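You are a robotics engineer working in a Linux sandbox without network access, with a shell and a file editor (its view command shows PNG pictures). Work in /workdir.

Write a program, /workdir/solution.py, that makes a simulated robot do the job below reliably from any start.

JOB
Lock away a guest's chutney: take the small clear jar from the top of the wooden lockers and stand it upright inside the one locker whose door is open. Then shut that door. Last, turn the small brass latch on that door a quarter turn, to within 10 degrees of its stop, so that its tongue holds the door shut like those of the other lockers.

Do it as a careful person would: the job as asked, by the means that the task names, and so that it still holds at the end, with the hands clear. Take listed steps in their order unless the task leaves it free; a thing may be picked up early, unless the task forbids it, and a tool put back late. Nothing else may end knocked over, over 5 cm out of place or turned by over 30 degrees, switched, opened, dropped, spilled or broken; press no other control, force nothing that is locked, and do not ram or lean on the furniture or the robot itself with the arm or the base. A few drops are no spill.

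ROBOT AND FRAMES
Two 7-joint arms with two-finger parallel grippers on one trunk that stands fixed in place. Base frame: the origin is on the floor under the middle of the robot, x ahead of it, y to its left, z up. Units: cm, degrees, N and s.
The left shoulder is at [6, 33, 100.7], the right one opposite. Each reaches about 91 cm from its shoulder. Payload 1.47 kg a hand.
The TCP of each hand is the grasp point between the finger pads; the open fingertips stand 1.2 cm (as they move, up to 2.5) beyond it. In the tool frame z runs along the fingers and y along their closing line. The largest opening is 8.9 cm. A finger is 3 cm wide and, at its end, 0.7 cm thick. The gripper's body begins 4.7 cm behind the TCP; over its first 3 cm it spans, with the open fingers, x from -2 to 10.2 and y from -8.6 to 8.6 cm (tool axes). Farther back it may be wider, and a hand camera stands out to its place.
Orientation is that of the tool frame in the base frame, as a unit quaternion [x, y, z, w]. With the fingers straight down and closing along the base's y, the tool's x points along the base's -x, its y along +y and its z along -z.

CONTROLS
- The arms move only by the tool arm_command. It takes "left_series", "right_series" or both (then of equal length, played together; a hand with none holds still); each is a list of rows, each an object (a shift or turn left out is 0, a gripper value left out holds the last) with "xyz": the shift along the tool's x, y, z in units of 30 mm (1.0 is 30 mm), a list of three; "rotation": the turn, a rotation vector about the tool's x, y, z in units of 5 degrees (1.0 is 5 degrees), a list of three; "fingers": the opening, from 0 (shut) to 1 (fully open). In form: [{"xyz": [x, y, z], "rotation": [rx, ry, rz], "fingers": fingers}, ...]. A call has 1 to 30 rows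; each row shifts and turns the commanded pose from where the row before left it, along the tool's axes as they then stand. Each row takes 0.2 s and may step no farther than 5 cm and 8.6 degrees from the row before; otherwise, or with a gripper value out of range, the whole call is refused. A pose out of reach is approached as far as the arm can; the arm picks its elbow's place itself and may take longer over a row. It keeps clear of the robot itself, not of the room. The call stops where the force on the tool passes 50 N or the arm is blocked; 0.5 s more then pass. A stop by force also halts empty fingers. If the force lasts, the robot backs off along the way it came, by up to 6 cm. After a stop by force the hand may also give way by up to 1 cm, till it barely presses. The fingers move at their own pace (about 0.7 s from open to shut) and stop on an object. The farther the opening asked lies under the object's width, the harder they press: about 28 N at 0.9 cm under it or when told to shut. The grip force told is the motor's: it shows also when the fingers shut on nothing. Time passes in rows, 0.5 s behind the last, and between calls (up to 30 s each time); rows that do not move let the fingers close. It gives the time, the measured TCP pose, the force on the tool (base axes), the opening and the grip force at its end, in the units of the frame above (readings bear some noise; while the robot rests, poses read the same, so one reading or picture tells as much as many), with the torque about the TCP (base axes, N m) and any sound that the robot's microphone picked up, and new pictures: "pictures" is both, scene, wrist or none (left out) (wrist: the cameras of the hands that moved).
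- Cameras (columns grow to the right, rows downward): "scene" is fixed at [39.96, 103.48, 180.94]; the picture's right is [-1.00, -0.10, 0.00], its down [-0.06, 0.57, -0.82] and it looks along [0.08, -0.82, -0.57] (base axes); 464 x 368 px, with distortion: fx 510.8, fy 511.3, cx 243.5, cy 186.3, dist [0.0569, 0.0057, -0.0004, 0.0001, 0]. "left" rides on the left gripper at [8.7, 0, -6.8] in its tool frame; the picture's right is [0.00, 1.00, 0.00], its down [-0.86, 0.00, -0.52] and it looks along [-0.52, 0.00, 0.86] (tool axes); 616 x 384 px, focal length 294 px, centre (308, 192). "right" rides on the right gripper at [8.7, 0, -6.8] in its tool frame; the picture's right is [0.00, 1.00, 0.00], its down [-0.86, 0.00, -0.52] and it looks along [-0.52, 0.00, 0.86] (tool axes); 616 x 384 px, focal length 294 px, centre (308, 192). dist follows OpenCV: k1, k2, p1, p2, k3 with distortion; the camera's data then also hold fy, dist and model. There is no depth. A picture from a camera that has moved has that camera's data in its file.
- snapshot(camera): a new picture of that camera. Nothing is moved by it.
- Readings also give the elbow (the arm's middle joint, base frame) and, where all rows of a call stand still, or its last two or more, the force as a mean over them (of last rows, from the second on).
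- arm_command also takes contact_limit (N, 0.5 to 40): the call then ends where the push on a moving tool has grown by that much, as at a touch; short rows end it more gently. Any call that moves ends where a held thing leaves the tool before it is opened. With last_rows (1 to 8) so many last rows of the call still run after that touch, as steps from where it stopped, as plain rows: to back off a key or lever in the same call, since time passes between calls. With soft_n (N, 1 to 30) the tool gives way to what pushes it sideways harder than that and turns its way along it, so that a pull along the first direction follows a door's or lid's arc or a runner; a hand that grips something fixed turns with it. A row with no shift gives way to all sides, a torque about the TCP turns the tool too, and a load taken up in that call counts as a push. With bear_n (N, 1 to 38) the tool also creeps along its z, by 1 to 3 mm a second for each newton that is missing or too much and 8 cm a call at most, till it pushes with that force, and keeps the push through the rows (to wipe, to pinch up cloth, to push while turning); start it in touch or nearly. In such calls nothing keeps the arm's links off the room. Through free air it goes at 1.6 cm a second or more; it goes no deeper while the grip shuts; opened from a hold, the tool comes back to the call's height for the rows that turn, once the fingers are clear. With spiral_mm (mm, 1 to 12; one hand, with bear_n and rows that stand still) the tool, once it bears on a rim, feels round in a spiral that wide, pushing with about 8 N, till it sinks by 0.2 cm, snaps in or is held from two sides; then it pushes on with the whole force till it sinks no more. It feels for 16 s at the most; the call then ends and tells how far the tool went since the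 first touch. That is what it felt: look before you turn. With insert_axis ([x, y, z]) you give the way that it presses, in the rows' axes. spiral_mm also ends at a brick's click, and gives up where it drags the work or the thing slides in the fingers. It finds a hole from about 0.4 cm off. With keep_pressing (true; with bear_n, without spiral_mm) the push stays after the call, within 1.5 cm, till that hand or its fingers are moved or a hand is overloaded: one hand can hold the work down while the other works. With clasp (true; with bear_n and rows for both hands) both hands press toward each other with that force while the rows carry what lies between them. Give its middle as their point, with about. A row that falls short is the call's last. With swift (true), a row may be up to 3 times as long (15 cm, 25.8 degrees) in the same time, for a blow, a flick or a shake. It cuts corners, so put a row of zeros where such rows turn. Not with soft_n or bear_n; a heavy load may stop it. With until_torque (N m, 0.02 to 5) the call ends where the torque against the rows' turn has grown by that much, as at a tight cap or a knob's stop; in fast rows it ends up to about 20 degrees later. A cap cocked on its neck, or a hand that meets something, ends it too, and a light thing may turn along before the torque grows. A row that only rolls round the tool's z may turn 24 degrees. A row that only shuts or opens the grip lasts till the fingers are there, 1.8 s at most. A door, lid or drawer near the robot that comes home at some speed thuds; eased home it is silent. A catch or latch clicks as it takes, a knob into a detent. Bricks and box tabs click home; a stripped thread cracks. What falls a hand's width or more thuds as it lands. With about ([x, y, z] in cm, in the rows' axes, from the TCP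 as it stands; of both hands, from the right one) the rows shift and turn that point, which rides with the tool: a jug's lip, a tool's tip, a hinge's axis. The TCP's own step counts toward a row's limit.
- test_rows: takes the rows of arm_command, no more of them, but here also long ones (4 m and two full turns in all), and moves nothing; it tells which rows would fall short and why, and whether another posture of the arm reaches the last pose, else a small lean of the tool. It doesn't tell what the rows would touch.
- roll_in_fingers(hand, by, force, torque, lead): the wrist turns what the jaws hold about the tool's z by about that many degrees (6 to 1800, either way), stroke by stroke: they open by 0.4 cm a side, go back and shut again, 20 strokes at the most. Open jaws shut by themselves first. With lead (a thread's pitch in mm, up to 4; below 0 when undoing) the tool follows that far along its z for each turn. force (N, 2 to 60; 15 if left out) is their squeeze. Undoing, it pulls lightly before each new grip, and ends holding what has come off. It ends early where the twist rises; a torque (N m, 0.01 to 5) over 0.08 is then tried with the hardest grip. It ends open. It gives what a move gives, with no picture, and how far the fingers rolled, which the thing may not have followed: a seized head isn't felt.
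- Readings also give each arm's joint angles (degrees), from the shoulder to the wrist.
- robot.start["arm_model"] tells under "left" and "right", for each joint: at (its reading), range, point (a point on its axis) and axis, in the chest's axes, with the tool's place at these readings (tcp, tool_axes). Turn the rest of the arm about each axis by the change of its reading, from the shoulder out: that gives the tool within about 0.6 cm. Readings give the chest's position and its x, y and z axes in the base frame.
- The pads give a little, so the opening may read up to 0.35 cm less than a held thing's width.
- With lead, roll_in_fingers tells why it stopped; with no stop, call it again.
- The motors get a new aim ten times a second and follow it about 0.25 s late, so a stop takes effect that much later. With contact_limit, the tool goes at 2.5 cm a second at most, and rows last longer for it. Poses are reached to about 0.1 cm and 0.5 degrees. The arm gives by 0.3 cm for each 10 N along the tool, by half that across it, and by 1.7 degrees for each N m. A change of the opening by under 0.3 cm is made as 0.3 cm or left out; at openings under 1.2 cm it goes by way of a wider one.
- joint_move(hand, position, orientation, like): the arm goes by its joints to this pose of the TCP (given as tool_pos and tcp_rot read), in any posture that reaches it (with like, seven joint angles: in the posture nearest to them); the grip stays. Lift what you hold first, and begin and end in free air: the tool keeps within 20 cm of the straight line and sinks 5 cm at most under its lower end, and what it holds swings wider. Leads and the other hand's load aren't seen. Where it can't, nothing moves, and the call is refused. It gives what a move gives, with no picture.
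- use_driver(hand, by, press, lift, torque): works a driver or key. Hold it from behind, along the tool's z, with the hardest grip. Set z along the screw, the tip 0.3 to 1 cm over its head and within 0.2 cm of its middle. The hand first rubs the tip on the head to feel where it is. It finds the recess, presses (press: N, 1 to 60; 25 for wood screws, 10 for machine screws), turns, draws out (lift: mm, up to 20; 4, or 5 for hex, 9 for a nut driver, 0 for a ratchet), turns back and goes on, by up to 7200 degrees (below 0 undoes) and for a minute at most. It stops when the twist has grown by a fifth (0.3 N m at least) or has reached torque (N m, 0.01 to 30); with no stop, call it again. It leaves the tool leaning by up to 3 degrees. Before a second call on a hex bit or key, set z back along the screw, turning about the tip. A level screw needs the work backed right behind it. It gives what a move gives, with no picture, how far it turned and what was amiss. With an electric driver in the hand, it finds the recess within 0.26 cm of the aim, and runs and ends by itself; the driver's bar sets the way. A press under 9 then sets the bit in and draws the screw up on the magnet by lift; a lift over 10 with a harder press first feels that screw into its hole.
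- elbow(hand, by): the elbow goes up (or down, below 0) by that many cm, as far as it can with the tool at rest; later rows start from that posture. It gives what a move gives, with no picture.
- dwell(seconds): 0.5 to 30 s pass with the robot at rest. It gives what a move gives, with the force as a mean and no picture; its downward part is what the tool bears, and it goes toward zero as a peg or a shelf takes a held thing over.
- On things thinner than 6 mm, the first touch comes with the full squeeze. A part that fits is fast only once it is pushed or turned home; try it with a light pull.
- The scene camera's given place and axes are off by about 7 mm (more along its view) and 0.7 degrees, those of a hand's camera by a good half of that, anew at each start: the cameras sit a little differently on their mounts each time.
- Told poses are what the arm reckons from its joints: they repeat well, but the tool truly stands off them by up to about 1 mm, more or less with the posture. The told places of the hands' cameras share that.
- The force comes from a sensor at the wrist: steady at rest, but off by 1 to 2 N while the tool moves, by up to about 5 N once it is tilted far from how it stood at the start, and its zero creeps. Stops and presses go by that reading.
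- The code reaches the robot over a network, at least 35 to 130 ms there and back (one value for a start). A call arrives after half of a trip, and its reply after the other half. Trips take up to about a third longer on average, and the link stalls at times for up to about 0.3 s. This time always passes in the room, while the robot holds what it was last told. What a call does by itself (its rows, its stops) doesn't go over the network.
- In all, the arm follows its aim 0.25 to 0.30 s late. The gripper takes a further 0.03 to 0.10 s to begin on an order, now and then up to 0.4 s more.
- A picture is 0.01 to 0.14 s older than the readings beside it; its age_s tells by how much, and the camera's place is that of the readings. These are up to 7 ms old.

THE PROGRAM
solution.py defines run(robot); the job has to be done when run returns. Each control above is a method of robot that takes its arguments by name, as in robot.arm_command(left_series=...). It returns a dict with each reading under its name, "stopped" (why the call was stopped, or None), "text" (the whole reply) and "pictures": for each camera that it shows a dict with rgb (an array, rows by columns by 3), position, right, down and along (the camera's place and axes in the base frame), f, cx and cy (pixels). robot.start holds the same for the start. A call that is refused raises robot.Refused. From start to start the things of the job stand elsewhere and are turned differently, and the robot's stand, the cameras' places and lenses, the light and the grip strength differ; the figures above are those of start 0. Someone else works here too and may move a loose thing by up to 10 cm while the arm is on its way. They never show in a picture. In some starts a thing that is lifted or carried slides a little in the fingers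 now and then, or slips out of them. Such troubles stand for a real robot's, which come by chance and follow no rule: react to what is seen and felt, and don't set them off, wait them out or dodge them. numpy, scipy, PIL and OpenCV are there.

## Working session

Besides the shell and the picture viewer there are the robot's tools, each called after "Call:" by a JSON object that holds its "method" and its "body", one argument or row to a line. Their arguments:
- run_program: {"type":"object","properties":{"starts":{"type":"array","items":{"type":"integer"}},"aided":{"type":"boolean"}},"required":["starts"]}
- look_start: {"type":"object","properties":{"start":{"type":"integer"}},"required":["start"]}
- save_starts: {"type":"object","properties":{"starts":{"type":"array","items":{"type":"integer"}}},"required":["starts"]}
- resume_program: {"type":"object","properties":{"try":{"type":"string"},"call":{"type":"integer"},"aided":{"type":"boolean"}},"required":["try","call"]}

Start 0 reads:
time: 0.0
left_tool_pos: [29.0, 13.62, 131.52]
left_tcp_rot: [0.0, 1.0, 0.0, 0.0]
left_contact_force: [0.0, 0.0, 0.0]
left_torque: [0.0, 0.0, 0.0]
left_opening: 8.87
left_grasp_force: 0.1
left_joint angles: [42.9, -12.9, -2.0, 68.5, -0.5, 124.4, -139.3]
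left_elbow: [5.09, 34.11, 130.39]
right_tool_pos: [28.01, -52.46, 129.18]
right_tcp_rot: [0.0, 1.0, 0.0, 0.0]
right_contact_force: [0.0, 0.0, 0.0]
right_torque: [0.0, 0.0, 0.0]
right_opening: 8.87
right_grasp_force: 0.1
right_joint angles: [-41.9, -18.2, 0.3, 78.5, 0.1, 119.7, 138.3]
right_elbow: [2.89, -30.19, 130.2]
chest position: [-0.0, -0.01, 100.71]
chest axes: [[1.0, 0.0, 0.0], [0.0, 1.0, 0.0], [0.0, 0.0, 1.0]]
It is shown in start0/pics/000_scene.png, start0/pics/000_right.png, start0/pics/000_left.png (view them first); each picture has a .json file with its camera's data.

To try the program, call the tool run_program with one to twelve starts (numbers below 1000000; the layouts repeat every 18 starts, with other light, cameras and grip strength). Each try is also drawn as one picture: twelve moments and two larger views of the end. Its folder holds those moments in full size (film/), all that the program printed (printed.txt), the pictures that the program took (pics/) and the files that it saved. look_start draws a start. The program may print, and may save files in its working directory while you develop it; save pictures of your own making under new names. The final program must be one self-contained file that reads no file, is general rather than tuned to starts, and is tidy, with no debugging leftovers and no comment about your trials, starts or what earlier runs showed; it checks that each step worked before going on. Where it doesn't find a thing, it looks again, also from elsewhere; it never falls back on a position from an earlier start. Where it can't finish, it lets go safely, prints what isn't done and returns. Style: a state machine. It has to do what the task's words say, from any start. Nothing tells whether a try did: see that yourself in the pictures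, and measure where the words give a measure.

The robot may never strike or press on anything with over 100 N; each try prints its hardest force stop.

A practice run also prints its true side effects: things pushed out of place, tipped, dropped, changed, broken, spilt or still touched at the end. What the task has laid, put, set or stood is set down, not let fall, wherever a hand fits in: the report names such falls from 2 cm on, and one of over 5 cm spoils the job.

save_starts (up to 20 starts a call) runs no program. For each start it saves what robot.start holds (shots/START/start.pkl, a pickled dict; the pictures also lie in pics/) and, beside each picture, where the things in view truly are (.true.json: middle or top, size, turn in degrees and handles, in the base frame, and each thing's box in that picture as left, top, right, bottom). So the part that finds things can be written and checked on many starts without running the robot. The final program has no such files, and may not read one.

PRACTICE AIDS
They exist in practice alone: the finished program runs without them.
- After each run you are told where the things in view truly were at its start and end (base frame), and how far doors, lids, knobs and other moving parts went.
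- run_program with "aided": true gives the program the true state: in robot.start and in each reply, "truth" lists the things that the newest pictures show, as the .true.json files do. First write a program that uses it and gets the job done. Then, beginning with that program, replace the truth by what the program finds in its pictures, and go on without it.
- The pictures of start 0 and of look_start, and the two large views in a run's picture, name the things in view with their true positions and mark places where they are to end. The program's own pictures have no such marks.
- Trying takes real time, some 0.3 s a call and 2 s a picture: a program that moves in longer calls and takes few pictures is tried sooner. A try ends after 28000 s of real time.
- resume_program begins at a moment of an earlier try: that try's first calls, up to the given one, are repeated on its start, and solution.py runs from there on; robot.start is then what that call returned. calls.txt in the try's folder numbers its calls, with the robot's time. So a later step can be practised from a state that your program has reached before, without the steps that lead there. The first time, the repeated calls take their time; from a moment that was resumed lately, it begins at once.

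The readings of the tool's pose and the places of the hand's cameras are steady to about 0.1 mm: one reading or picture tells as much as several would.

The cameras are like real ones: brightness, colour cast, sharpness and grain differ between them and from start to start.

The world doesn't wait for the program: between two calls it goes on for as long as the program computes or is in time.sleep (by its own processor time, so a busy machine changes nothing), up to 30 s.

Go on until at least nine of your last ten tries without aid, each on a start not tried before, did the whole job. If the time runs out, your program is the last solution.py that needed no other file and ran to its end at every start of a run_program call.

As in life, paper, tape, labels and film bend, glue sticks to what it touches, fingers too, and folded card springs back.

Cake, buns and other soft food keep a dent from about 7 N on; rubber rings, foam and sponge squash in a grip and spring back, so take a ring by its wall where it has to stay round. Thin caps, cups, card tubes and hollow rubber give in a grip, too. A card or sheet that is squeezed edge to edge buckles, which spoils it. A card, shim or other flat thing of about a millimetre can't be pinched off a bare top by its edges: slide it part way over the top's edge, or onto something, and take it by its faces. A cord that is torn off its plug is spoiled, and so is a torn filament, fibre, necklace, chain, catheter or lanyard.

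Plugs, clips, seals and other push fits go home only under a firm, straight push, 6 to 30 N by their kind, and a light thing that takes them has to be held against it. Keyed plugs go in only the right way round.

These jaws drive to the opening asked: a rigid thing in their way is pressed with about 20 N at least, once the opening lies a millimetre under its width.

```bash
cd /workdir; ls -laR . | head -60; cat start0/pics/*.json; nproc; free -g; python3 -c "import cv2, scipy, numpy; print(cv2.__version__, scipy.__version__, numpy.__version__)"
```

```text
.:
total 16
drwxr-xr-x  4 agent agent 4096 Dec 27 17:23 .
drwxr-xr-x 22 root  root  4096 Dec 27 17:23 ..
drwxr-xr-x  2 agent agent 4096 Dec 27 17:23 pics
drwxr-xr-x  3 agent agent 4096 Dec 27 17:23 start0

./pics:
total 8
drwxr-xr-x 2 agent agent 4096 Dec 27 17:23 .
drwxr-xr-x 4 agent agent 4096 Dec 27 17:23 ..

./start0:
total 12
drwxr-xr-x 3 agent agent 4096 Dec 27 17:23 .
drwxr-xr-x 4 agent agent 4096 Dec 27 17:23 ..
drwxr-xr-x 2 agent agent 4096 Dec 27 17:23 pics

./start0/pics:
total 980
drwxr-xr-x 2 agent agent   4096 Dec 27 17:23 .
drwxr-xr-x 3 agent agent   4096 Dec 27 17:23 ..
-rw-r--r-- 1 agent agent    193 Jan  1  1970 000_left.json
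-rw-r--r-- 1 agent agent 328725 Jan  1  1970 000_left.png
-rw-r--r-- 1 agent agent    196 Jan  1  1970 000_right.json
-rw-r--r-- 1 agent agent 357108 Jan  1  1970 000_right.png
-rw-r--r-- 1 agent agent    276 Jan  1  1970 000_scene.json
-rw-r--r-- 1 agent agent 286874 Jan  1  1970 000_scene.png
{"position": [20.33, 13.66, 138.31], "right": [0.0009, 1.0, -0.003], "down": [0.8561, 0.0008, 0.5168], "along": [0.5168, -0.0031, -0.8561], "f": 293.7, "cx": 308.0, "cy": 192.0, "age_s": 0.018}{"position": [19.42, -52.43, 136.03], "right": [-0.0004, 1.0, -0.0031], "down": [0.8559, 0.0019, 0.5171], "along": [0.5171, -0.0024, -0.8559], "f": 293.7, "cx": 308.0, "cy": 192.0, "age_s": 0.019}{"position": [39.96, 103.48, 180.94], "right": [-0.9951, -0.0987, 0.0], "down": [-0.0561, 0.5659, -0.8226], "along": [0.0812, -0.8186, -0.5686], "f": 510.8, "cx": 243.5, "cy": 186.3, "fy": 511.3, "dist": [0.0569, 0.0057, -0.0004, 0.0001, 0], "model": "radial", "age_s": 0.109}2
               total        used        free      shared  buff/cache   available
Mem:               3           0           3           0           0           3
Swap:              0           0           0
4.12.0 1.16.1 2.3.5
```

View /workdir/start0/pics/000_scene.png

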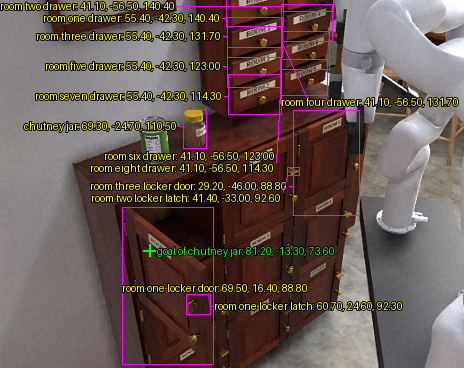

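View /workdir/start0/pics/000_right.png

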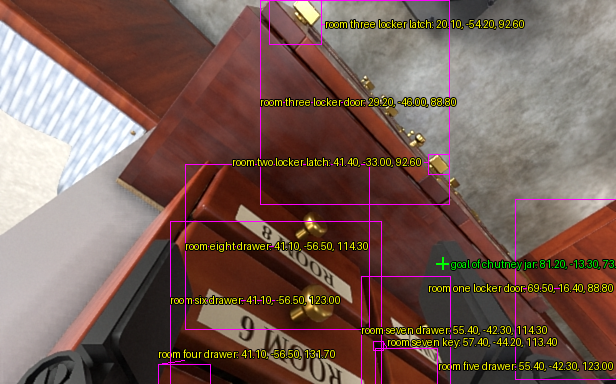

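View /workdir/start0/pics/000_left.png

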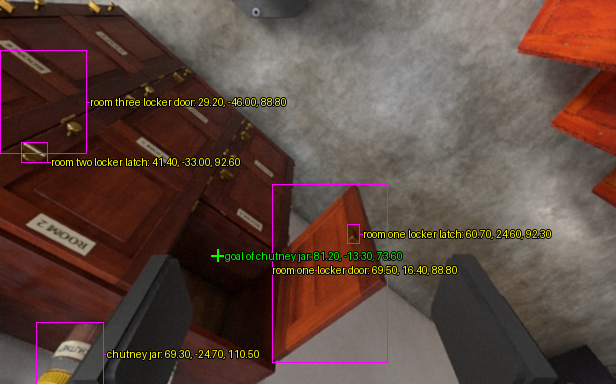

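Call:
{"method": "save_starts", "body": {
  "starts": [0,1,2,3,4,5,6,7,8,9,10,11,12,13,14,15,16,17]
}}

```text
shots/0: start.pkl, pics/000_scene.true.json, pics/000_right.true.json, pics/000_left.true.json
shots/1: start.pkl, pics/000_scene.true.json, pics/000_right.true.json, pics/000_left.true.json
shots/2: start.pkl, pics/000_scene.true.json, pics/000_right.true.json, pics/000_left.true.json
shots/3: start.pkl, pics/000_scene.true.json, pics/000_right.true.json, pics/000_left.true.json
shots/4: start.pkl, pics/000_scene.true.json, pics/000_right.true.json, pics/000_left.true.json
shots/5: start.pkl, pics/000_scene.true.json, pics/000_right.true.json, pics/000_left.true.json
shots/6: start.pkl, pics/000_scene.true.json, pics/000_right.true.json, pics/000_left.true.json
shots/7: start.pkl, pics/000_scene.true.json, pics/000_right.true.json, pics/000_left.true.json
shots/8: start.pkl, pics/000_scene.true.json, pics/000_right.true.json, pics/000_left.true.json
shots/9: start.pkl, pics/000_scene.true.json, pics/000_right.true.json, pics/000_left.true.json
shots/10: start.pkl, pics/000_scene.true.json, pics/000_right.true.json, pics/000_left.true.json
shots/11: start.pkl, pics/000_scene.true.json, pics/000_right.true.json, pics/000_left.true.json
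shots/12: start.pkl, pics/000_scene.true.json, pics/000_right.true.json, pics/000_left.true.json
shots/13: start.pkl, pics/000_scene.true.json, pics/000_right.true.json, pics/000_left.true.json
shots/14: start.pkl, pics/000_scene.true.json, pics/000_right.true.json, pics/000_left.true.json
shots/15: start.pkl, pics/000_scene.true.json, pics/000_right.true.json, pics/000_left.true.json
shots/16: start.pkl, pics/000_scene.true.json, pics/000_right.true.json, pics/000_left.true.json
shots/17: start.pkl, pics/000_scene.true.json, pics/000_right.true.json, pics/000_left.true.json
```

```bash
cd /workdir; ls shots/0 shots/0/pics; cat shots/0/pics/000_scene.true.json; echo; python3 -c "
import pickle
s=pickle.load(open('shots/0/start.pkl','rb'))
for k,v in s.items():
    if k!='pictures': print(k, v)
for k,v in s['pictures'].items(): print(k, {a:(b if a!='rgb' else b.shape) for a,b in v.items()})
"
```

```text
shots/0:
pics
start.pkl

shots/0/pics:
000_left.json
000_left.png
000_left.true.json
000_right.json
000_right.png
000_right.true.json
000_scene.json
000_scene.png
000_scene.true.json
{"time_s": 0.0, "things": [{"name": "chutney jar", "centre": [69.3, -24.7, 110.5], "size": [6.2, 6.2, 9.8], "yaw": -106.0, "tilt": 0, "foot_top_z": [105.6, 115.4], "box": [183, 109, 206, 148]}, {"name": "room one locker", "top": [81.2, -13.3, 73.6], "size": [20.0, 24.0], "yaw": -45.0}, {"name": "room one locker door", "centre": [69.5, 16.4, 88.8], "handles": [[61.9, 26.6, 82.5]], "moves": "turns", "axis": [0.0, 0.0, -1.0], "pivot": [81.5, 7.6, 73.0], "now": 85.0, "shut_open": [0.0, 95.0], "box": [122, 207, 213, 364]}, {"name": "room one locker latch", "centre": [60.7, 24.6, 92.3], "handles": [[61.9, 26.0, 92.6]], "moves": "turns", "axis": [-0.64, -0.77, 0.0], "pivot": [60.9, 24.8, 92.6], "now":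 90.0, "shut_open": [0.0, 90.0], "box": [186, 294, 210, 314]}, {"name": "room four drawer", "centre": [41.1, -56.5, 131.7], "handles": [[36.4, -51.8, 131.4]], "moves": "slides", "axis": [-0.71, 0.71, 0.0], "now": 0.0, "shut_open": [0.0, 8.9], "box": [281, 4, 332, 41]}, {"name": "room six drawer", "centre": [41.1, -56.5, 123.0], "handles": [[36.4, -51.8, 122.7]], "moves": "slides", "axis": [-0.71, 0.71, 0.0], "now": 0.0, "shut_open": [0.0, 8.9], "box": [281, 31, 329, 69]}, {"name": "room two drawer", "centre": [41.1, -56.5, 140.4], "handles": [[36.4, -51.8, 140.1]], "moves": "slides", "axis": [-0.71, 0.71, 0.0], "now": 0.0, "shut_open": [0.0, 8.9], "box": [283, -11, 333, 11]}, {"name": "room eight drawer", "centre": [41.1, -56.5, 114.3], "handles": [[36.4, -51.8, 114.0]], "moves": "slides", "axis": [-0.71, 0.71, 0.0], "now": 0.0, "shut_open": [0.0, 8.9], "box": [280, 59, 327, 95]}, {"name": "room three drawer", "centre": [55.4, -42.3, 131.7], "handles": [[50.6, -37.5, 131.4]], "moves": "slides", "axis": [-0.71, 0.71, 0.0], "now": 0.0, "shut_open": [0.0, 8.9], "box": [227, 17, 282, 57]}, {"name": "room five drawer", "centre": [55.4, -42.3, 123.0], "handles": [[50.6, -37.5, 122.7]], "moves": "slides", "axis": [-0.71, 0.71, 0.0], "now": 0.0, "shut_open": [0.0, 8.9], "box": [227, 47, 281, 87]}, {"name": "room one drawer", "centre": [55.4, -42.3, 140.4], "handles": [[50.6, -37.5, 140.1]], "moves": "slides", "axis": [-0.71, 0.71, 0.0], "now": 0.0, "shut_open": [0.0, 8.9], "box": [226, -10, 283, 26]}, {"name": "room seven drawer", "centre": [55.4, -42.3, 114.3], "handles": [[50.6, -37.5, 114.0]], "moves": "slides", "axis": [-0.71, 0.71, 0.0], "now": 0.0, "shut_open": [0.0, 8.9], "box": [228, 74, 281, 114]}, {"name": "room seven key", "centre": [57.4, -44.2, 113.4], "size": [14.0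, 3.2, 1.2], "yaw": -135.0, "tilt": 0, "foot_top_z": [112.8, 114.0]}, {"name": "room three locker latch", "centre": [20.1, -54.2, 92.6], "handles": [[19.0, -52.7, 92.6]], "moves": "turns", "axis": [0.71, -0.71, 0.0], "pivot": [20.2, -53.8, 92.6], "now": 0.0, "shut_open": [0.0, 90.0]}, {"name": "room three locker door", "centre": [29.2, -46.0, 88.8], "handles": [[18.4, -52.6, 82.5]], "moves": "turns", "axis": [0.0, 0.0, -1.0], "pivot": [39.0, -34.8, 73.0], "now": 0.0, "shut_open": [0.0, 95.0], "box": [293, 110, 359, 215]}, {"name": "room two locker latch", "centre": [41.4, -33.0, 92.6], "handles": [[40.2, -31.5, 92.6]], "moves": "turns", "axis": [0.71, -0.71, 0.0], "pivot": [41.4, -32.6, 92.6], "now": 0.0, "shut_open": [0.0, 90.0], "box": [287, 167, 299, 175]}]}
stopped None
text time: 0.0
left_tool_pos: [29.0, 13.62, 131.52]
left_tcp_rot: [0.0, 1.0, 0.0, 0.0]
left_contact_force: [0.0, 0.0, 0.0]
left_torque: [0.0, 0.0, 0.0]
left_opening: 8.87
left_grasp_force: 0.1
left_joint angles: [42.9, -12.9, -2.0, 68.5, -0.5, 124.4, -139.3]
left_elbow: [5.09, 34.11, 130.39]
right_tool_pos: [28.01, -52.46, 129.18]
right_tcp_rot: [0.0, 1.0, 0.0, 0.0]
right_contact_force: [0.0, 0.0, 0.0]
right_torque: [0.0, 0.0, 0.0]
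right_opening: 8.87
right_grasp_force: 0.1
right_joint angles: [-41.9, -18.2, 0.3, 78.5, 0.1, 119.7, 138.3]
right_elbow: [2.89, -30.19, 130.2]
chest position: [-0.0, -0.01, 100.71]
chest axes: [[1.0, 0.0, 0.0], [0.0, 1.0, 0.0], [0.0, 0.0, 1.0]]
time 0.0
left_tool_pos [29.0, 13.62, 131.52]
left_tcp_rot [0.0, 1.0, 0.0, 0.0]
left_contact_force [0.0, 0.0, 0.0]
left_torque [0.0, 0.0, 0.0]
left_opening 8.87
left_grasp_force 0.1
left_joint angles [42.9, -12.9, -2.0, 68.5, -0.5, 124.4, -139.3]
left_elbow [5.09, 34.11, 130.39]
right_tool_pos [28.01, -52.46, 129.18]
right_tcp_rot [0.0, 1.0, 0.0, 0.0]
right_contact_force [0.0, 0.0, 0.0]
right_torque [0.0, 0.0, 0.0]
right_opening 8.87
right_grasp_force 0.1
right_joint angles [-41.9, -18.2, 0.3, 78.5, 0.1, 119.7, 138.3]
right_elbow [2.89, -30.19, 130.2]
chest position [-0.0, -0.01, 100.71]
chest axes [[1.0, 0.0, 0.0], [0.0, 1.0, 0.0], [0.0, 0.0, 1.0]]
arm_model {'left': {'at': [42.93, -12.9, -1.99, 68.5, -0.51, 124.37, -139.32], 'range': [[-175.0, 175.0], [-116.0, 118.0], [-175.0, 175.0], [-3.0, 181.0], [-175.0, 175.0], [-95.0, 178.0], [-175.0, 175.0]], 'point': [[6.0, 33.0, 0.0], [6.0, 33.0, 0.0], [1.21, 37.45, 28.56], [5.08, 34.1, 29.73], [23.24, 18.59, 55.47], [23.24, 18.59, 55.47], [29.0, 13.62, 45.78]], 'axis': [[0.0, 0.0, -1.0], [0.6812, 0.7321, 0.0], [0.1634, -0.152, -0.9748], [0.656, 0.7547, -0.0077], [-0.6257, 0.538, -0.5649], [0.6522, 0.758, -0.0004], [0.0, 0.0005, 1.0]], 'slides': [False, False, False, False, False, False, False], 'tcp': [29.0, 13.62, 30.8], 'tool_axes': [[-1.0, 0.0004, 0.0], [0.0004, 1.0, -0.0005], [0.0, -0.0005, -1.0]]}, 'right': {'at': [-41.94, -18.18, 0.27, 78.51, 0.09, 119.65, 138.33], 'range': [[-175.0, 175.0], [-116.0, 118.0], [-175.0, 175.0], [-3.0, 181.0], [-175.0, 175.0], [-95.0, 178.0], [-175.0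, 175.0]], 'point': [[6.0, -33.0, 0.0], [6.0, -33.0, 0.0], [-0.8, -26.89, 27.84], [2.93, -30.21, 29.48], [22.31, -47.42, 53.16], [22.31, -47.42, 53.16], [28.0, -52.47, 43.47]], 'axis': [[0.0, 0.0, 1.0], [0.6683, 0.7438, 0.0], [-0.232, 0.2085, 0.9501], [0.665, 0.7469, -0.0015], [0.6494, -0.5772, 0.495], [0.6644, 0.7474, 0.0], [0.0002, -0.0002, -1.0]], 'slides': [False, False, False, False, False, False, False], 'tcp': [28.0, -52.47, 28.49], 'tool_axes': [[-1.0, -0.0006, -0.0002], [-0.0006, 1.0, -0.0002], [0.0002, -0.0002, -1.0]]}}
scene {'position': array([ 39.96, 103.48, 180.94]), 'right': array([-0.9951, -0.0987,  0.    ]), 'down': array([-0.0561,  0.5659, -0.8226]), 'along': array([ 0.0812, -0.8186, -0.5686]), 'f': 510.8, 'cx': 243.5, 'cy': 186.3, 'fy': 511.3, 'dist': array([ 0.0569,  0.0057, -0.0004,  0.0001,  0.    ]), 'model': 'radial', 'age_s': 0.109, 'rgb': (368, 464, 3)}
right {'position': array([ 19.42, -52.43, 136.03]), 'right': array([-4.0e-04,  1.0e+00, -3.1e-03]), 'down': array([0.8559, 0.0019, 0.5171]), 'along': array([ 0.5171, -0.0024, -0.8559]), 'f': 293.7, 'cx': 308.0, 'cy': 192.0, 'age_s': 0.019, 'rgb': (384, 616, 3)}
left {'position': array([ 20.33,  13.66, 138.31]), 'right': array([ 9.e-04,  1.e+00, -3.e-03]), 'down': array([8.561e-01, 8.000e-04, 5.168e-01]), 'along': array([ 0.5168, -0.0031, -0.8561]), 'f': 293.7, 'cx': 308.0, 'cy': 192.0, 'age_s': 0.018, 'rgb': (384, 616, 3)}
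```

```bash
cd /workdir; mkdir -p dev; cat > dev/mont.py <<'E'
import cv2, numpy as np, sys
def mont(files,out,cols=3,scale=1.0,labels=None):
    ims=[cv2.imread(f) if isinstance(f,str) else f for f in files]
    ims=[cv2.resize(i,None,fx=scale,fy=scale,interpolation=cv2.INTER_CUBIC if scale>1 else cv2.INTER_AREA) for i in ims]
    h=max(i.shape[0] for i in ims); w=max(i.shape[1] for i in ims)
    rows=(len(ims)+cols-1)//cols
    M=np.zeros((rows*h,cols*w,3),np.uint8)
    for k,i in enumerate(ims):
        i=i.copy()
        if labels: cv2.putText(i,str(labels[k]),(4,16),cv2.FONT_HERSHEY_SIMPLEX,0.55,(0,255,255),2)
        M[k//cols*h:k//cols*h+i.shape[0],k%cols*w:k%cols*w+i.shape[1]]=i
    cv2.imwrite(out,M)
if __name__=='__main__':
    mont(sys.argv[4:],sys.argv[1],int(sys.argv[2]),float(sys.argv[3]),[f[-40:] for f in sys.argv[4:]])
E
python3 -c "
import sys; sys.path.insert(0,'dev')
from mont import mont
for c in ['scene','left','right']:
  for a in (0,9):
    mont([f'shots/{i}/pics/000_{c}.png' for i in range(a,a+9)],f'dev/m_{c}{a}.png',3,1.0,list(range(a,a+9)))
"
```

```text
(no output)
```

View /workdir/dev/m_scene0.png

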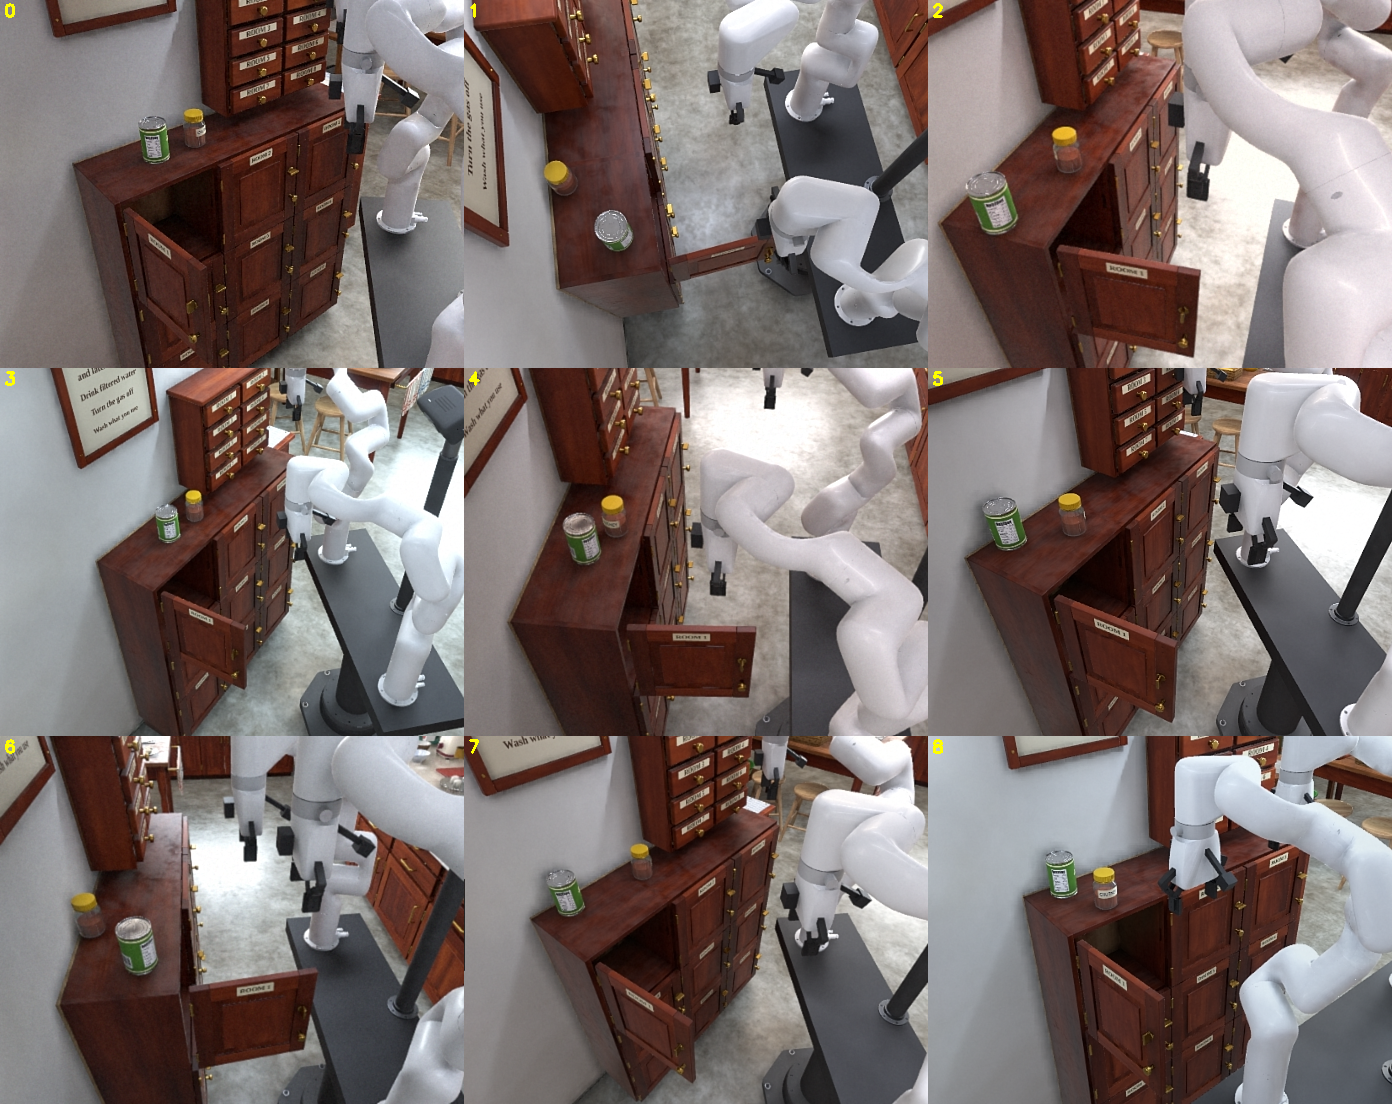

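View /workdir/dev/m_scene9.png

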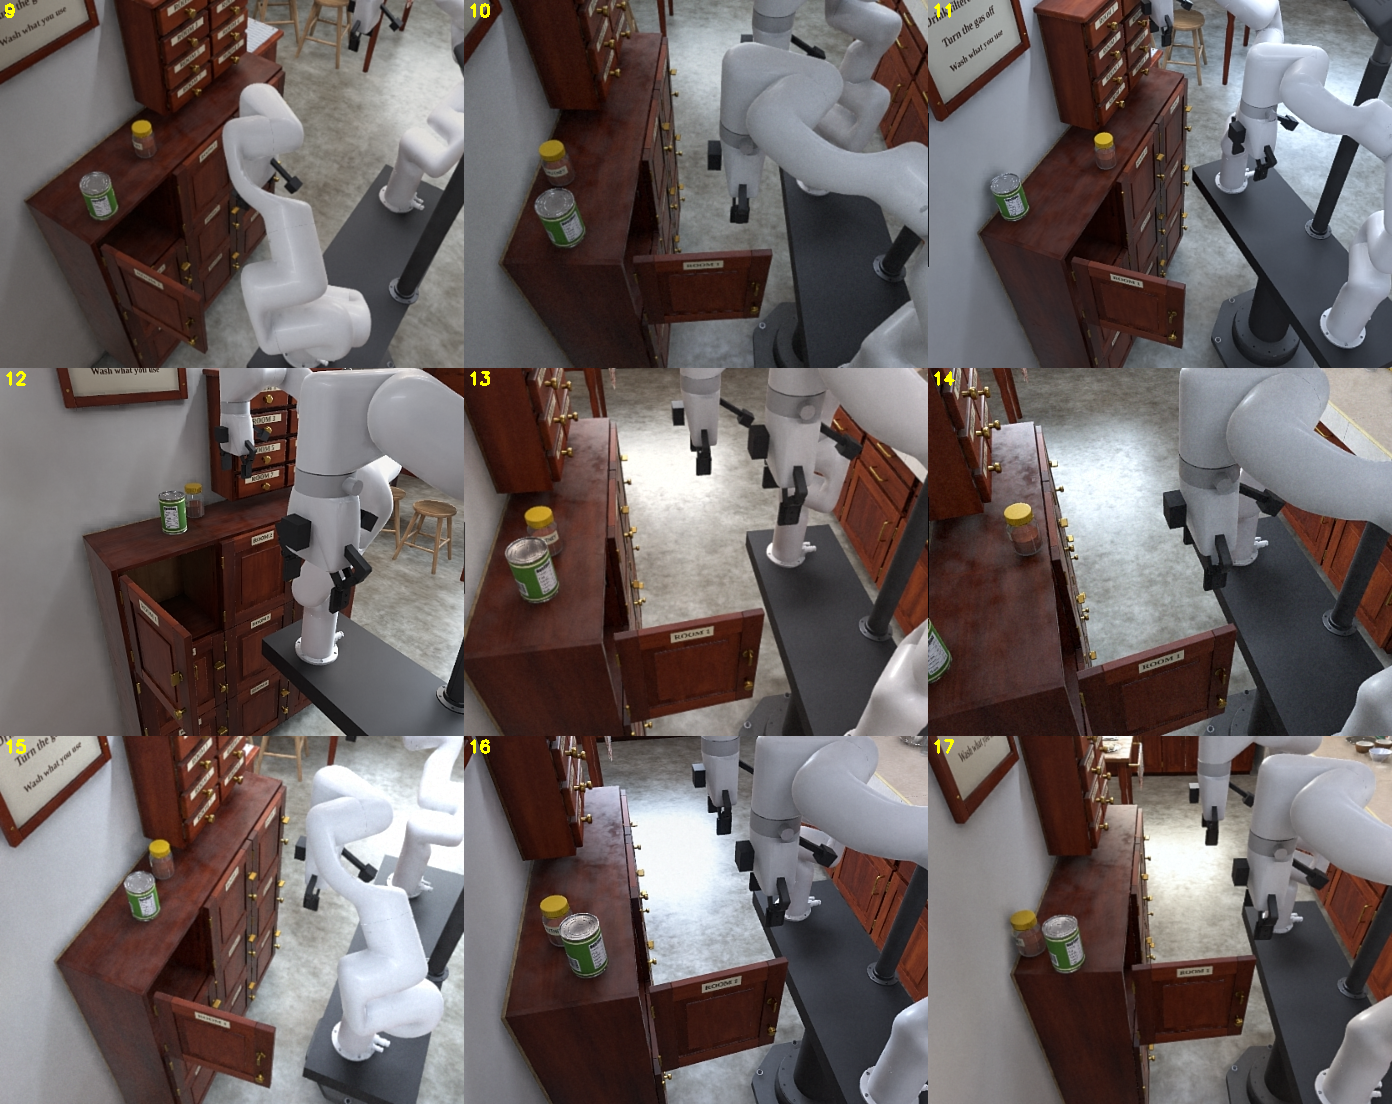

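```bash
cd /workdir; cat > dev/tr.py <<'E'
import json,pickle,glob,numpy as np
def truth(i):
    T={}
    for c in ['scene','left','right']:
        for t in json.load(open(f'/workdir/shots/{i}/pics/000_{c}.true.json'))['things']:
            T.setdefault(t['name'],t)
    return T
def start(i): return pickle.load(open(f'/workdir/shots/{i}/start.pkl','rb'))
if __name__=='__main__':
  for i in range(18):
    T=truth(i); s=start(i)
    print('==',i,s['left_tool_pos'],s['right_tool_pos'],s['chest position'],'cam',s['pictures']['scene']['position'])
    for n,t in T.items():
        if 'drawer' in n or 'key' in n: continue
        if 'door' in n or 'latch' in n:
            if t['now']==0: continue
        print('   ',{k:v for k,v in t.items() if k not in('box','moves','tilt')})
E
python3 dev/tr.py
```

```text
== 0 [29.0, 13.62, 131.52] [28.01, -52.46, 129.18] [-0.0, -0.01, 100.71] cam [ 39.96 103.48 180.94]
    {'name': 'chutney jar', 'centre': [69.3, -24.7, 110.5], 'size': [6.2, 6.2, 9.8], 'yaw': -106.0, 'foot_top_z': [105.6, 115.4]}
    {'name': 'room one locker', 'top': [81.2, -13.3, 73.6], 'size': [20.0, 24.0], 'yaw': -45.0}
    {'name': 'room one locker door', 'centre': [69.5, 16.4, 88.8], 'handles': [[61.9, 26.6, 82.5]], 'axis': [0.0, 0.0, -1.0], 'pivot': [81.5, 7.6, 73.0], 'now': 85.0, 'shut_open': [0.0, 95.0]}
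    {'name': 'room one locker latch', 'centre': [60.7, 24.6, 92.3], 'handles': [[61.9, 26.0, 92.6]], 'axis': [-0.64, -0.77, 0.0], 'pivot': [60.9, 24.8, 92.6], 'now': 90.0, 'shut_open': [0.0, 90.0]}
== 1 [33.64, 20.0, 127.32] [36.82, -13.34, 123.98] [-0.01, 0.01, 100.7] cam [ 52.67  40.09 230.11]
    {'name': 'chutney jar', 'centre': [79.8, -6.7, 110.5], 'size': [6.2, 6.2, 9.8], 'yaw': 20.0, 'foot_top_z': [105.6, 115.4]}
    {'name': 'room one locker', 'top': [71.8, 3.0, 73.6], 'size': [20.0, 24.0], 'yaw': 0.0}
    {'name': 'room one locker door', 'centre': [42.5, 15.7, 88.8], 'handles': [[29.9, 17.6, 82.5]], 'axis': [0.0, 0.0, -1.0], 'pivot': [57.2, 18.0, 73.0], 'now': 85.0, 'shut_open': [0.0, 95.0]}
    {'name': 'room one locker latch', 'centre': [30.5, 15.3, 92.3], 'handles': [[30.4, 17.2, 92.6]], 'axis': [0.09, -1.0, 0.0], 'pivot': [30.5, 15.6, 92.6], 'now': 90.0, 'shut_open': [0.0, 90.0]}
    {'name': 'jackfruit tin', 'centre': [68.4, 9.0, 111.1], 'size': [7.2, 7.2, 11.0], 'yaw': 0.0, 'foot_top_z': [105.6, 116.6]}
== 2 [27.85, 15.82, 130.91] [29.72, -12.01, 130.76] [-0.01, 0.0, 100.71] cam [ 17.73  66.49 172.54]
    {'name': 'chutney jar', 'centre': [66.7, -6.8, 110.5], 'size': [6.2, 6.2, 9.8], 'yaw': 105.0, 'foot_top_z': [105.6, 115.4]}
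    {'name': 'room one locker', 'top': [71.8, 3.0, 73.6], 'size': [20.0, 24.0], 'yaw': 0.0}
    {'name': 'room one locker door', 'centre': [42.5, 15.7, 88.8], 'handles': [[29.9, 17.6, 82.5]], 'axis': [0.0, 0.0, -1.0], 'pivot': [57.2, 18.0, 73.0], 'now': 85.0, 'shut_open': [0.0, 95.0]}
    {'name': 'room one locker latch', 'centre': [30.5, 15.3, 92.3], 'handles': [[30.4, 17.2, 92.6]], 'axis': [0.09, -1.0, 0.0], 'pivot': [30.5, 15.6, 92.6], 'now': 90.0, 'shut_open': [0.0, 90.0]}
== 3 [37.56, 10.97, 124.02] [19.61, -59.01, 127.63] [0.01, -0.02, 100.7] cam [ 72.51 115.6  223.19]
    {'name': 'chutney jar', 'centre': [62.5, -30.7, 110.5], 'size': [6.2, 6.2, 9.8], 'yaw': 1.0, 'foot_top_z': [105.6, 115.4]}
    {'name': 'room one locker', 'top': [77.6, -16.8, 73.6], 'size': [20.0, 24.0], 'yaw': -45.0}
    {'name': 'room one locker door', 'centre': [65.9, 12.9, 88.8], 'handles': [[58.4, 23.1, 82.5]], 'axis': [0.0, 0.0, -1.0], 'pivot': [77.9, 4.1, 73.0], 'now': 85.0, 'shut_open': [0.0, 95.0]}
    {'name': 'room one locker latch', 'centre': [57.2, 21.0, 92.3], 'handles': [[58.4, 22.5, 92.6]], 'axis': [-0.64, -0.77, 0.0], 'pivot': [57.3, 21.3, 92.6], 'now': 90.0, 'shut_open': [0.0, 90.0]}
== 4 [36.3, 14.67, 124.0] [28.19, -52.23, 123.99] [-0.0, 0.0, 100.68] cam [ 31.87  81.37 202.76]
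    {'name': 'chutney jar', 'centre': [66.1, -12.6, 110.5], 'size': [6.2, 6.2, 9.8], 'yaw': 160.0, 'foot_top_z': [105.6, 115.4]}
    {'name': 'room one locker', 'top': [71.8, 3.0, 73.6], 'size': [20.0, 24.0], 'yaw': 0.0}
    {'name': 'room one locker door', 'centre': [42.5, 15.7, 88.8], 'handles': [[29.9, 17.6, 82.5]], 'axis': [0.0, 0.0, -1.0], 'pivot': [57.2, 18.0, 73.0], 'now': 85.0, 'shut_open': [0.0, 95.0]}
    {'name': 'room one locker latch', 'centre': [30.5, 15.3, 92.3], 'handles': [[30.4, 17.2, 92.6]], 'axis': [0.09, -1.0, 0.0], 'pivot': [30.5, 15.6, 92.6], 'now': 90.0, 'shut_open': [0.0, 90.0]}
    {'name': 'jackfruit tin', 'centre': [71.8, -3.1, 111.1], 'size': [7.2, 7.2, 11.0], 'yaw': 0.0, 'foot_top_z': [105.6, 116.6]}
== 5 [36.83, 13.32, 123.99] [26.21, -54.35, 124.07] [-0.01, -0.0, 100.71] cam [ 64.66  61.6  166.34]
    {'name': 'chutney jar', 'centre': [67.7, -22.6, 110.5], 'size': [6.2, 6.2, 9.8], 'yaw': -53.0, 'foot_top_z': [105.6, 115.4]}
    {'name': 'room one locker', 'top': [74.1, -20.3, 73.6], 'size': [20.0, 24.0], 'yaw': -45.0}
    {'name': 'room one locker door', 'centre': [62.4, 9.4, 88.8], 'handles': [[54.8, 19.6, 82.5]], 'axis': [0.0, 0.0, -1.0], 'pivot': [74.4, 0.6, 73.0], 'now': 85.0, 'shut_open': [0.0, 95.0]}
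    {'name': 'room one locker latch', 'centre': [53.6, 17.5, 92.3], 'handles': [[54.8, 19.0, 92.6]], 'axis': [-0.64, -0.77, 0.0], 'pivot': [53.8, 17.7, 92.6], 'now': 90.0, 'shut_open': [0.0, 90.0]}
== 6 [29.36, 12.83, 130.0] [36.25, -14.94, 123.99] [-0.01, -0.03, 100.69] cam [ 47.34  68.03 169.79]
    {'name': 'chutney jar', 'centre': [76.0, -9.1, 110.5], 'size': [6.2, 6.2, 9.8], 'yaw': -12.0, 'foot_top_z': [105.6, 115.4]}
    {'name': 'room one locker', 'top': [66.8, -2.0, 73.6], 'size': [20.0, 24.0], 'yaw': 0.0}
    {'name': 'room one locker door', 'centre': [37.5, 10.7, 88.8], 'handles': [[24.9, 12.6, 82.5]], 'axis': [0.0, 0.0, -1.0], 'pivot': [52.2, 13.0, 73.0], 'now': 85.0, 'shut_open': [0.0, 95.0]}
    {'name': 'room one locker latch', 'centre': [25.5, 10.3, 92.3], 'handles': [[25.4, 12.2, 92.6]], 'axis': [0.09, -1.0, 0.0], 'pivot': [25.5, 10.6, 92.6], 'now': 90.0, 'shut_open': [0.0, 90.0]}
    {'name': 'jackfruit tin', 'centre': [62.9, 4.0, 111.1], 'size': [7.2, 7.2, 11.0], 'yaw': 0.0, 'foot_top_z': [105.6, 116.6]}
== 7 [31.03, 8.0, 124.0] [23.93, -56.27, 123.96] [-0.01, 0.01, 100.7] cam [ 54.9   54.18 175.7 ]
    {'name': 'chutney jar', 'centre': [66.7, -38.7, 110.5], 'size': [6.2, 6.2, 9.8], 'yaw': -49.0, 'foot_top_z': [105.6, 115.4]}
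    {'name': 'room one locker', 'top': [77.6, -23.9, 73.6], 'size': [20.0, 24.0], 'yaw': -45.0}
    {'name': 'room one locker door', 'centre': [65.9, 5.8, 88.8], 'handles': [[58.4, 16.0, 82.5]], 'axis': [0.0, 0.0, -1.0], 'pivot': [77.9, -3.0, 73.0], 'now': 85.0, 'shut_open': [0.0, 95.0]}
    {'name': 'room one locker latch', 'centre': [57.2, 14.0, 92.3], 'handles': [[58.4, 15.4, 92.6]], 'axis': [-0.64, -0.77, 0.0], 'pivot': [57.3, 14.2, 92.6], 'now': 90.0, 'shut_open': [0.0, 90.0]}
== 8 [25.36, 38.67, 123.99] [31.98, 2.0, 124.0] [-0.02, -0.0, 100.69] cam [-41.69  98.51 179.09]
    {'name': 'chutney jar', 'centre': [60.7, 38.4, 110.5], 'size': [6.2, 6.2, 9.8], 'yaw': -104.0, 'foot_top_z': [105.6, 115.4]}
    {'name': 'room one locker', 'top': [66.8, 38.0, 73.6], 'size': [20.0, 24.0], 'yaw': 0.0}
    {'name': 'room one locker door', 'centre': [37.5, 50.7, 88.8], 'handles': [[24.9, 52.6, 82.5]], 'axis': [0.0, 0.0, -1.0], 'pivot': [52.2, 53.0, 73.0], 'now': 85.0, 'shut_open': [0.0, 95.0]}
    {'name': 'room one locker latch', 'centre': [25.5, 50.3, 92.3], 'handles': [[25.4, 52.2, 92.6]], 'axis': [0.09, -1.0, 0.0], 'pivot': [25.5, 50.6, 92.6], 'now': 90.0, 'shut_open': [0.0, 90.0]}
== 9 [27.11, 28.27, 123.99] [34.44, -40.24, 123.98] [0.0, -0.01, 100.7] cam [ -9.97  89.14 209.94]
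    {'name': 'chutney jar', 'centre': [70.1, 21.3, 110.5], 'size': [6.2, 6.2, 9.8], 'yaw': 159.0, 'foot_top_z': [105.6, 115.4]}
    {'name': 'room one locker', 'top': [71.8, 38.0, 73.6], 'size': [20.0, 24.0], 'yaw': 0.0}
    {'name': 'room one locker door', 'centre': [42.5, 50.7, 88.8], 'handles': [[29.9, 52.6, 82.5]], 'axis': [0.0, 0.0, -1.0], 'pivot': [57.2, 53.0, 73.0], 'now': 85.0, 'shut_open': [0.0, 95.0]}
    {'name': 'room one locker latch', 'centre': [30.5, 50.3, 92.3], 'handles': [[30.4, 52.2, 92.6]], 'axis': [0.09, -1.0, 0.0], 'pivot': [30.5, 50.6, 92.6], 'now': 90.0, 'shut_open': [0.0, 90.0]}
    {'name': 'jackfruit tin', 'centre': [64.5, 44.0, 111.1], 'size': [7.2, 7.2, 11.0], 'yaw': 0.0, 'foot_top_z': [105.6, 116.6]}
== 10 [36.12, 15.19, 124.03] [30.39, -10.07, 127.86] [0.0, -0.01, 100.69] cam [ 40.54  62.71 180.92]
    {'name': 'chutney jar', 'centre': [77.2, -4.8, 110.5], 'size': [6.2, 6.2, 9.8], 'yaw': -176.0, 'foot_top_z': [105.6, 115.4]}
    {'name': 'room one locker', 'top': [71.8, 3.0, 73.6], 'size': [20.0, 24.0], 'yaw': 0.0}
    {'name': 'room one locker door', 'centre': [42.5, 15.7, 88.8], 'handles': [[29.9, 17.6, 82.5]], 'axis': [0.0, 0.0, -1.0], 'pivot': [57.2, 18.0, 73.0], 'now': 85.0, 'shut_open': [0.0, 95.0]}
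    {'name': 'room one locker latch', 'centre': [30.5, 15.3, 92.3], 'handles': [[30.4, 17.2, 92.6]], 'axis': [0.09, -1.0, 0.0], 'pivot': [30.5, 15.6, 92.6], 'now': 90.0, 'shut_open': [0.0, 90.0]}
    {'name': 'jackfruit tin', 'centre': [71.8, 11.6, 111.1], 'size': [7.2, 7.2, 11.0], 'yaw': 0.0, 'foot_top_z': [105.6, 116.6]}
== 11 [30.79, 8.92, 129.65] [25.72, -54.77, 128.81] [0.01, -0.01, 100.7] cam [ 79.19  72.79 202.35]
    {'name': 'chutney jar', 'centre': [54.6, -29.5, 110.5], 'size': [6.2, 6.2, 9.8], 'yaw': -4.0, 'foot_top_z': [105.6, 115.4]}
    {'name': 'room one locker', 'top': [74.1, -20.3, 73.6], 'size': [20.0, 24.0], 'yaw': -45.0}
    {'name': 'room one locker door', 'centre': [62.4, 9.4, 88.8], 'handles': [[54.8, 19.6, 82.5]], 'axis': [0.0, 0.0, -1.0], 'pivot': [74.4, 0.6, 73.0], 'now': 85.0, 'shut_open': [0.0, 95.0]}
    {'name': 'room one locker latch', 'centre': [53.6, 17.5, 92.3], 'handles': [[54.8, 19.0, 92.6]], 'axis': [-0.64, -0.77, 0.0], 'pivot': [53.8, 17.7, 92.6], 'now': 90.0, 'shut_open': [0.0, 90.0]}
== 12 [38.72, -5.97, 124.01] [15.27, -60.87, 124.02] [0.0, -0.01, 100.68] cam [ 74.29  27.64 154.48]
    {'name': 'chutney jar', 'centre': [19.8, -78.6, 110.5], 'size': [6.2, 6.2, 9.8], 'yaw': 71.0, 'foot_top_z': [105.6, 115.4]}
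    {'name': 'room one locker door', 'centre': [50.7, -42.5, 88.8], 'handles': [[52.6, -29.9, 82.5]], 'axis': [0.0, 0.0, -1.0], 'pivot': [53.0, -57.2, 73.0], 'now': 85.0, 'shut_open': [0.0, 95.0]}
    {'name': 'room one locker latch', 'centre': [50.3, -30.5, 92.3], 'handles': [[52.2, -30.4, 92.6]], 'axis': [-1.0, -0.09, 0.0], 'pivot': [50.6, -30.5, 92.6], 'now': 90.0, 'shut_open': [0.0, 90.0]}
    {'name': 'jackfruit tin', 'centre': [30.4, -71.8, 111.1], 'size': [7.2, 7.2, 11.0], 'yaw': -90.0, 'foot_top_z': [105.6, 116.6]}
== 13 [28.2, 15.21, 132.27] [37.01, -12.75, 124.0] [-0.0, -0.01, 100.72] cam [ 48.61  70.33 173.26]
    {'name': 'chutney jar', 'centre': [71.6, -8.7, 110.5], 'size': [6.2, 6.2, 9.8], 'yaw': -166.0, 'foot_top_z': [105.6, 115.4]}
    {'name': 'room one locker', 'top': [71.8, 3.0, 73.6], 'size': [20.0, 24.0], 'yaw': 0.0}
    {'name': 'room one locker door', 'centre': [42.5, 15.7, 88.8], 'handles': [[29.9, 17.6, 82.5]], 'axis': [0.0, 0.0, -1.0], 'pivot': [57.2, 18.0, 73.0], 'now': 85.0, 'shut_open': [0.0, 95.0]}
    {'name': 'room one locker latch', 'centre': [30.5, 15.3, 92.3], 'handles': [[30.4, 17.2, 92.6]], 'axis': [0.09, -1.0, 0.0], 'pivot': [30.5, 15.6, 92.6], 'now': 90.0, 'shut_open': [0.0, 90.0]}
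    {'name': 'jackfruit tin', 'centre': [71.8, 3.9, 111.1], 'size': [7.2, 7.2, 11.0], 'yaw': 0.0, 'foot_top_z': [105.6, 116.6]}
== 14 [35.6, 16.39, 126.06] [27.91, -52.55, 130.77] [-0.01, -0.01, 100.7] cam [ 52.42  61.24 173.04]
    {'name': 'chutney jar', 'centre': [63.4, -16.6, 110.5], 'size': [6.2, 6.2, 9.8], 'yaw': 72.0, 'foot_top_z': [105.6, 115.4]}
    {'name': 'room one locker', 'top': [71.8, 3.0, 73.6], 'size': [20.0, 24.0], 'yaw': 0.0}
    {'name': 'room one locker door', 'centre': [42.5, 15.7, 88.8], 'handles': [[29.9, 17.6, 82.5]], 'axis': [0.0, 0.0, -1.0], 'pivot': [57.2, 18.0, 73.0], 'now': 85.0, 'shut_open': [0.0, 95.0]}
    {'name': 'room one locker latch', 'centre': [30.5, 15.3, 92.3], 'handles': [[30.4, 17.2, 92.6]], 'axis': [0.09, -1.0, 0.0], 'pivot': [30.5, 15.6, 92.6], 'now': 90.0, 'shut_open': [0.0, 90.0]}
== 15 [22.85, 31.85, 128.24] [34.45, -40.25, 123.98] [0.01, -0.01, 100.7] cam [  6.3  106.32 208.08]
    {'name': 'chutney jar', 'centre': [69.6, 21.5, 110.5], 'size': [6.2, 6.2, 9.8], 'yaw': 92.0, 'foot_top_z': [105.6, 115.4]}
    {'name': 'room one locker', 'top': [66.8, 43.0, 73.6], 'size': [20.0, 24.0], 'yaw': 0.0}
    {'name': 'room one locker door', 'centre': [37.5, 55.7, 88.8], 'handles': [[24.9, 57.6, 82.5]], 'axis': [0.0, 0.0, -1.0], 'pivot': [52.2, 58.0, 73.0], 'now': 85.0, 'shut_open': [0.0, 95.0]}
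    {'name': 'room one locker latch', 'centre': [25.5, 55.3, 92.3], 'handles': [[25.4, 57.2, 92.6]], 'axis': [0.09, -1.0, 0.0], 'pivot': [25.5, 55.6, 92.6], 'now': 90.0, 'shut_open': [0.0, 90.0]}
== 16 [35.18, 17.22, 124.0] [37.07, -12.49, 124.06] [0.0, 0.01, 100.7] cam [ 55.06  70.33 172.49]
    {'name': 'chutney jar', 'centre': [74.0, -0.2, 110.5], 'size': [6.2, 6.2, 9.8], 'yaw': 152.0, 'foot_top_z': [105.6, 115.4]}
    {'name': 'room one locker', 'top': [71.8, 3.0, 73.6], 'size': [20.0, 24.0], 'yaw': 0.0}
    {'name': 'room one locker door', 'centre': [42.5, 15.7, 88.8], 'handles': [[29.9, 17.6, 82.5]], 'axis': [0.0, 0.0, -1.0], 'pivot': [57.2, 18.0, 73.0], 'now': 85.0, 'shut_open': [0.0, 95.0]}
    {'name': 'room one locker latch', 'centre': [30.5, 15.3, 92.3], 'handles': [[30.4, 17.2, 92.6]], 'axis': [0.09, -1.0, 0.0], 'pivot': [30.5, 15.6, 92.6], 'now': 90.0, 'shut_open': [0.0, 90.0]}
    {'name': 'jackfruit tin', 'centre': [68.5, 9.0, 111.1], 'size': [7.2, 7.2, 11.0], 'yaw': 0.0, 'foot_top_z': [105.6, 116.6]}
== 17 [31.88, 22.71, 123.95] [37.24, -12.03, 124.0] [-0.0, 0.0, 100.72] cam [ 49.7   75.14 168.26]
    {'name': 'chutney jar', 'centre': [81.2, 10.8, 110.5], 'size': [6.2, 6.2, 9.8], 'yaw': 124.0, 'foot_top_z': [105.6, 115.4]}
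    {'name': 'room one locker', 'top': [71.8, 3.0, 73.6], 'size': [20.0, 24.0], 'yaw': 0.0}
    {'name': 'room one locker door', 'centre': [42.5, 15.7, 88.8], 'handles': [[29.9, 17.6, 82.5]], 'axis': [0.0, 0.0, -1.0], 'pivot': [57.2, 18.0, 73.0], 'now': 85.0, 'shut_open': [0.0, 95.0]}
    {'name': 'room one locker latch', 'centre': [30.5, 15.3, 92.3], 'handles': [[30.4, 17.2, 92.6]], 'axis': [0.09, -1.0, 0.0], 'pivot': [30.5, 15.6, 92.6], 'now': 90.0, 'shut_open': [0.0, 90.0]}
    {'name': 'jackfruit tin', 'centre': [71.8, 15.4, 111.1], 'size': [7.2, 7.2, 11.0], 'yaw': 0.0, 'foot_top_z': [105.6, 116.6]}
```

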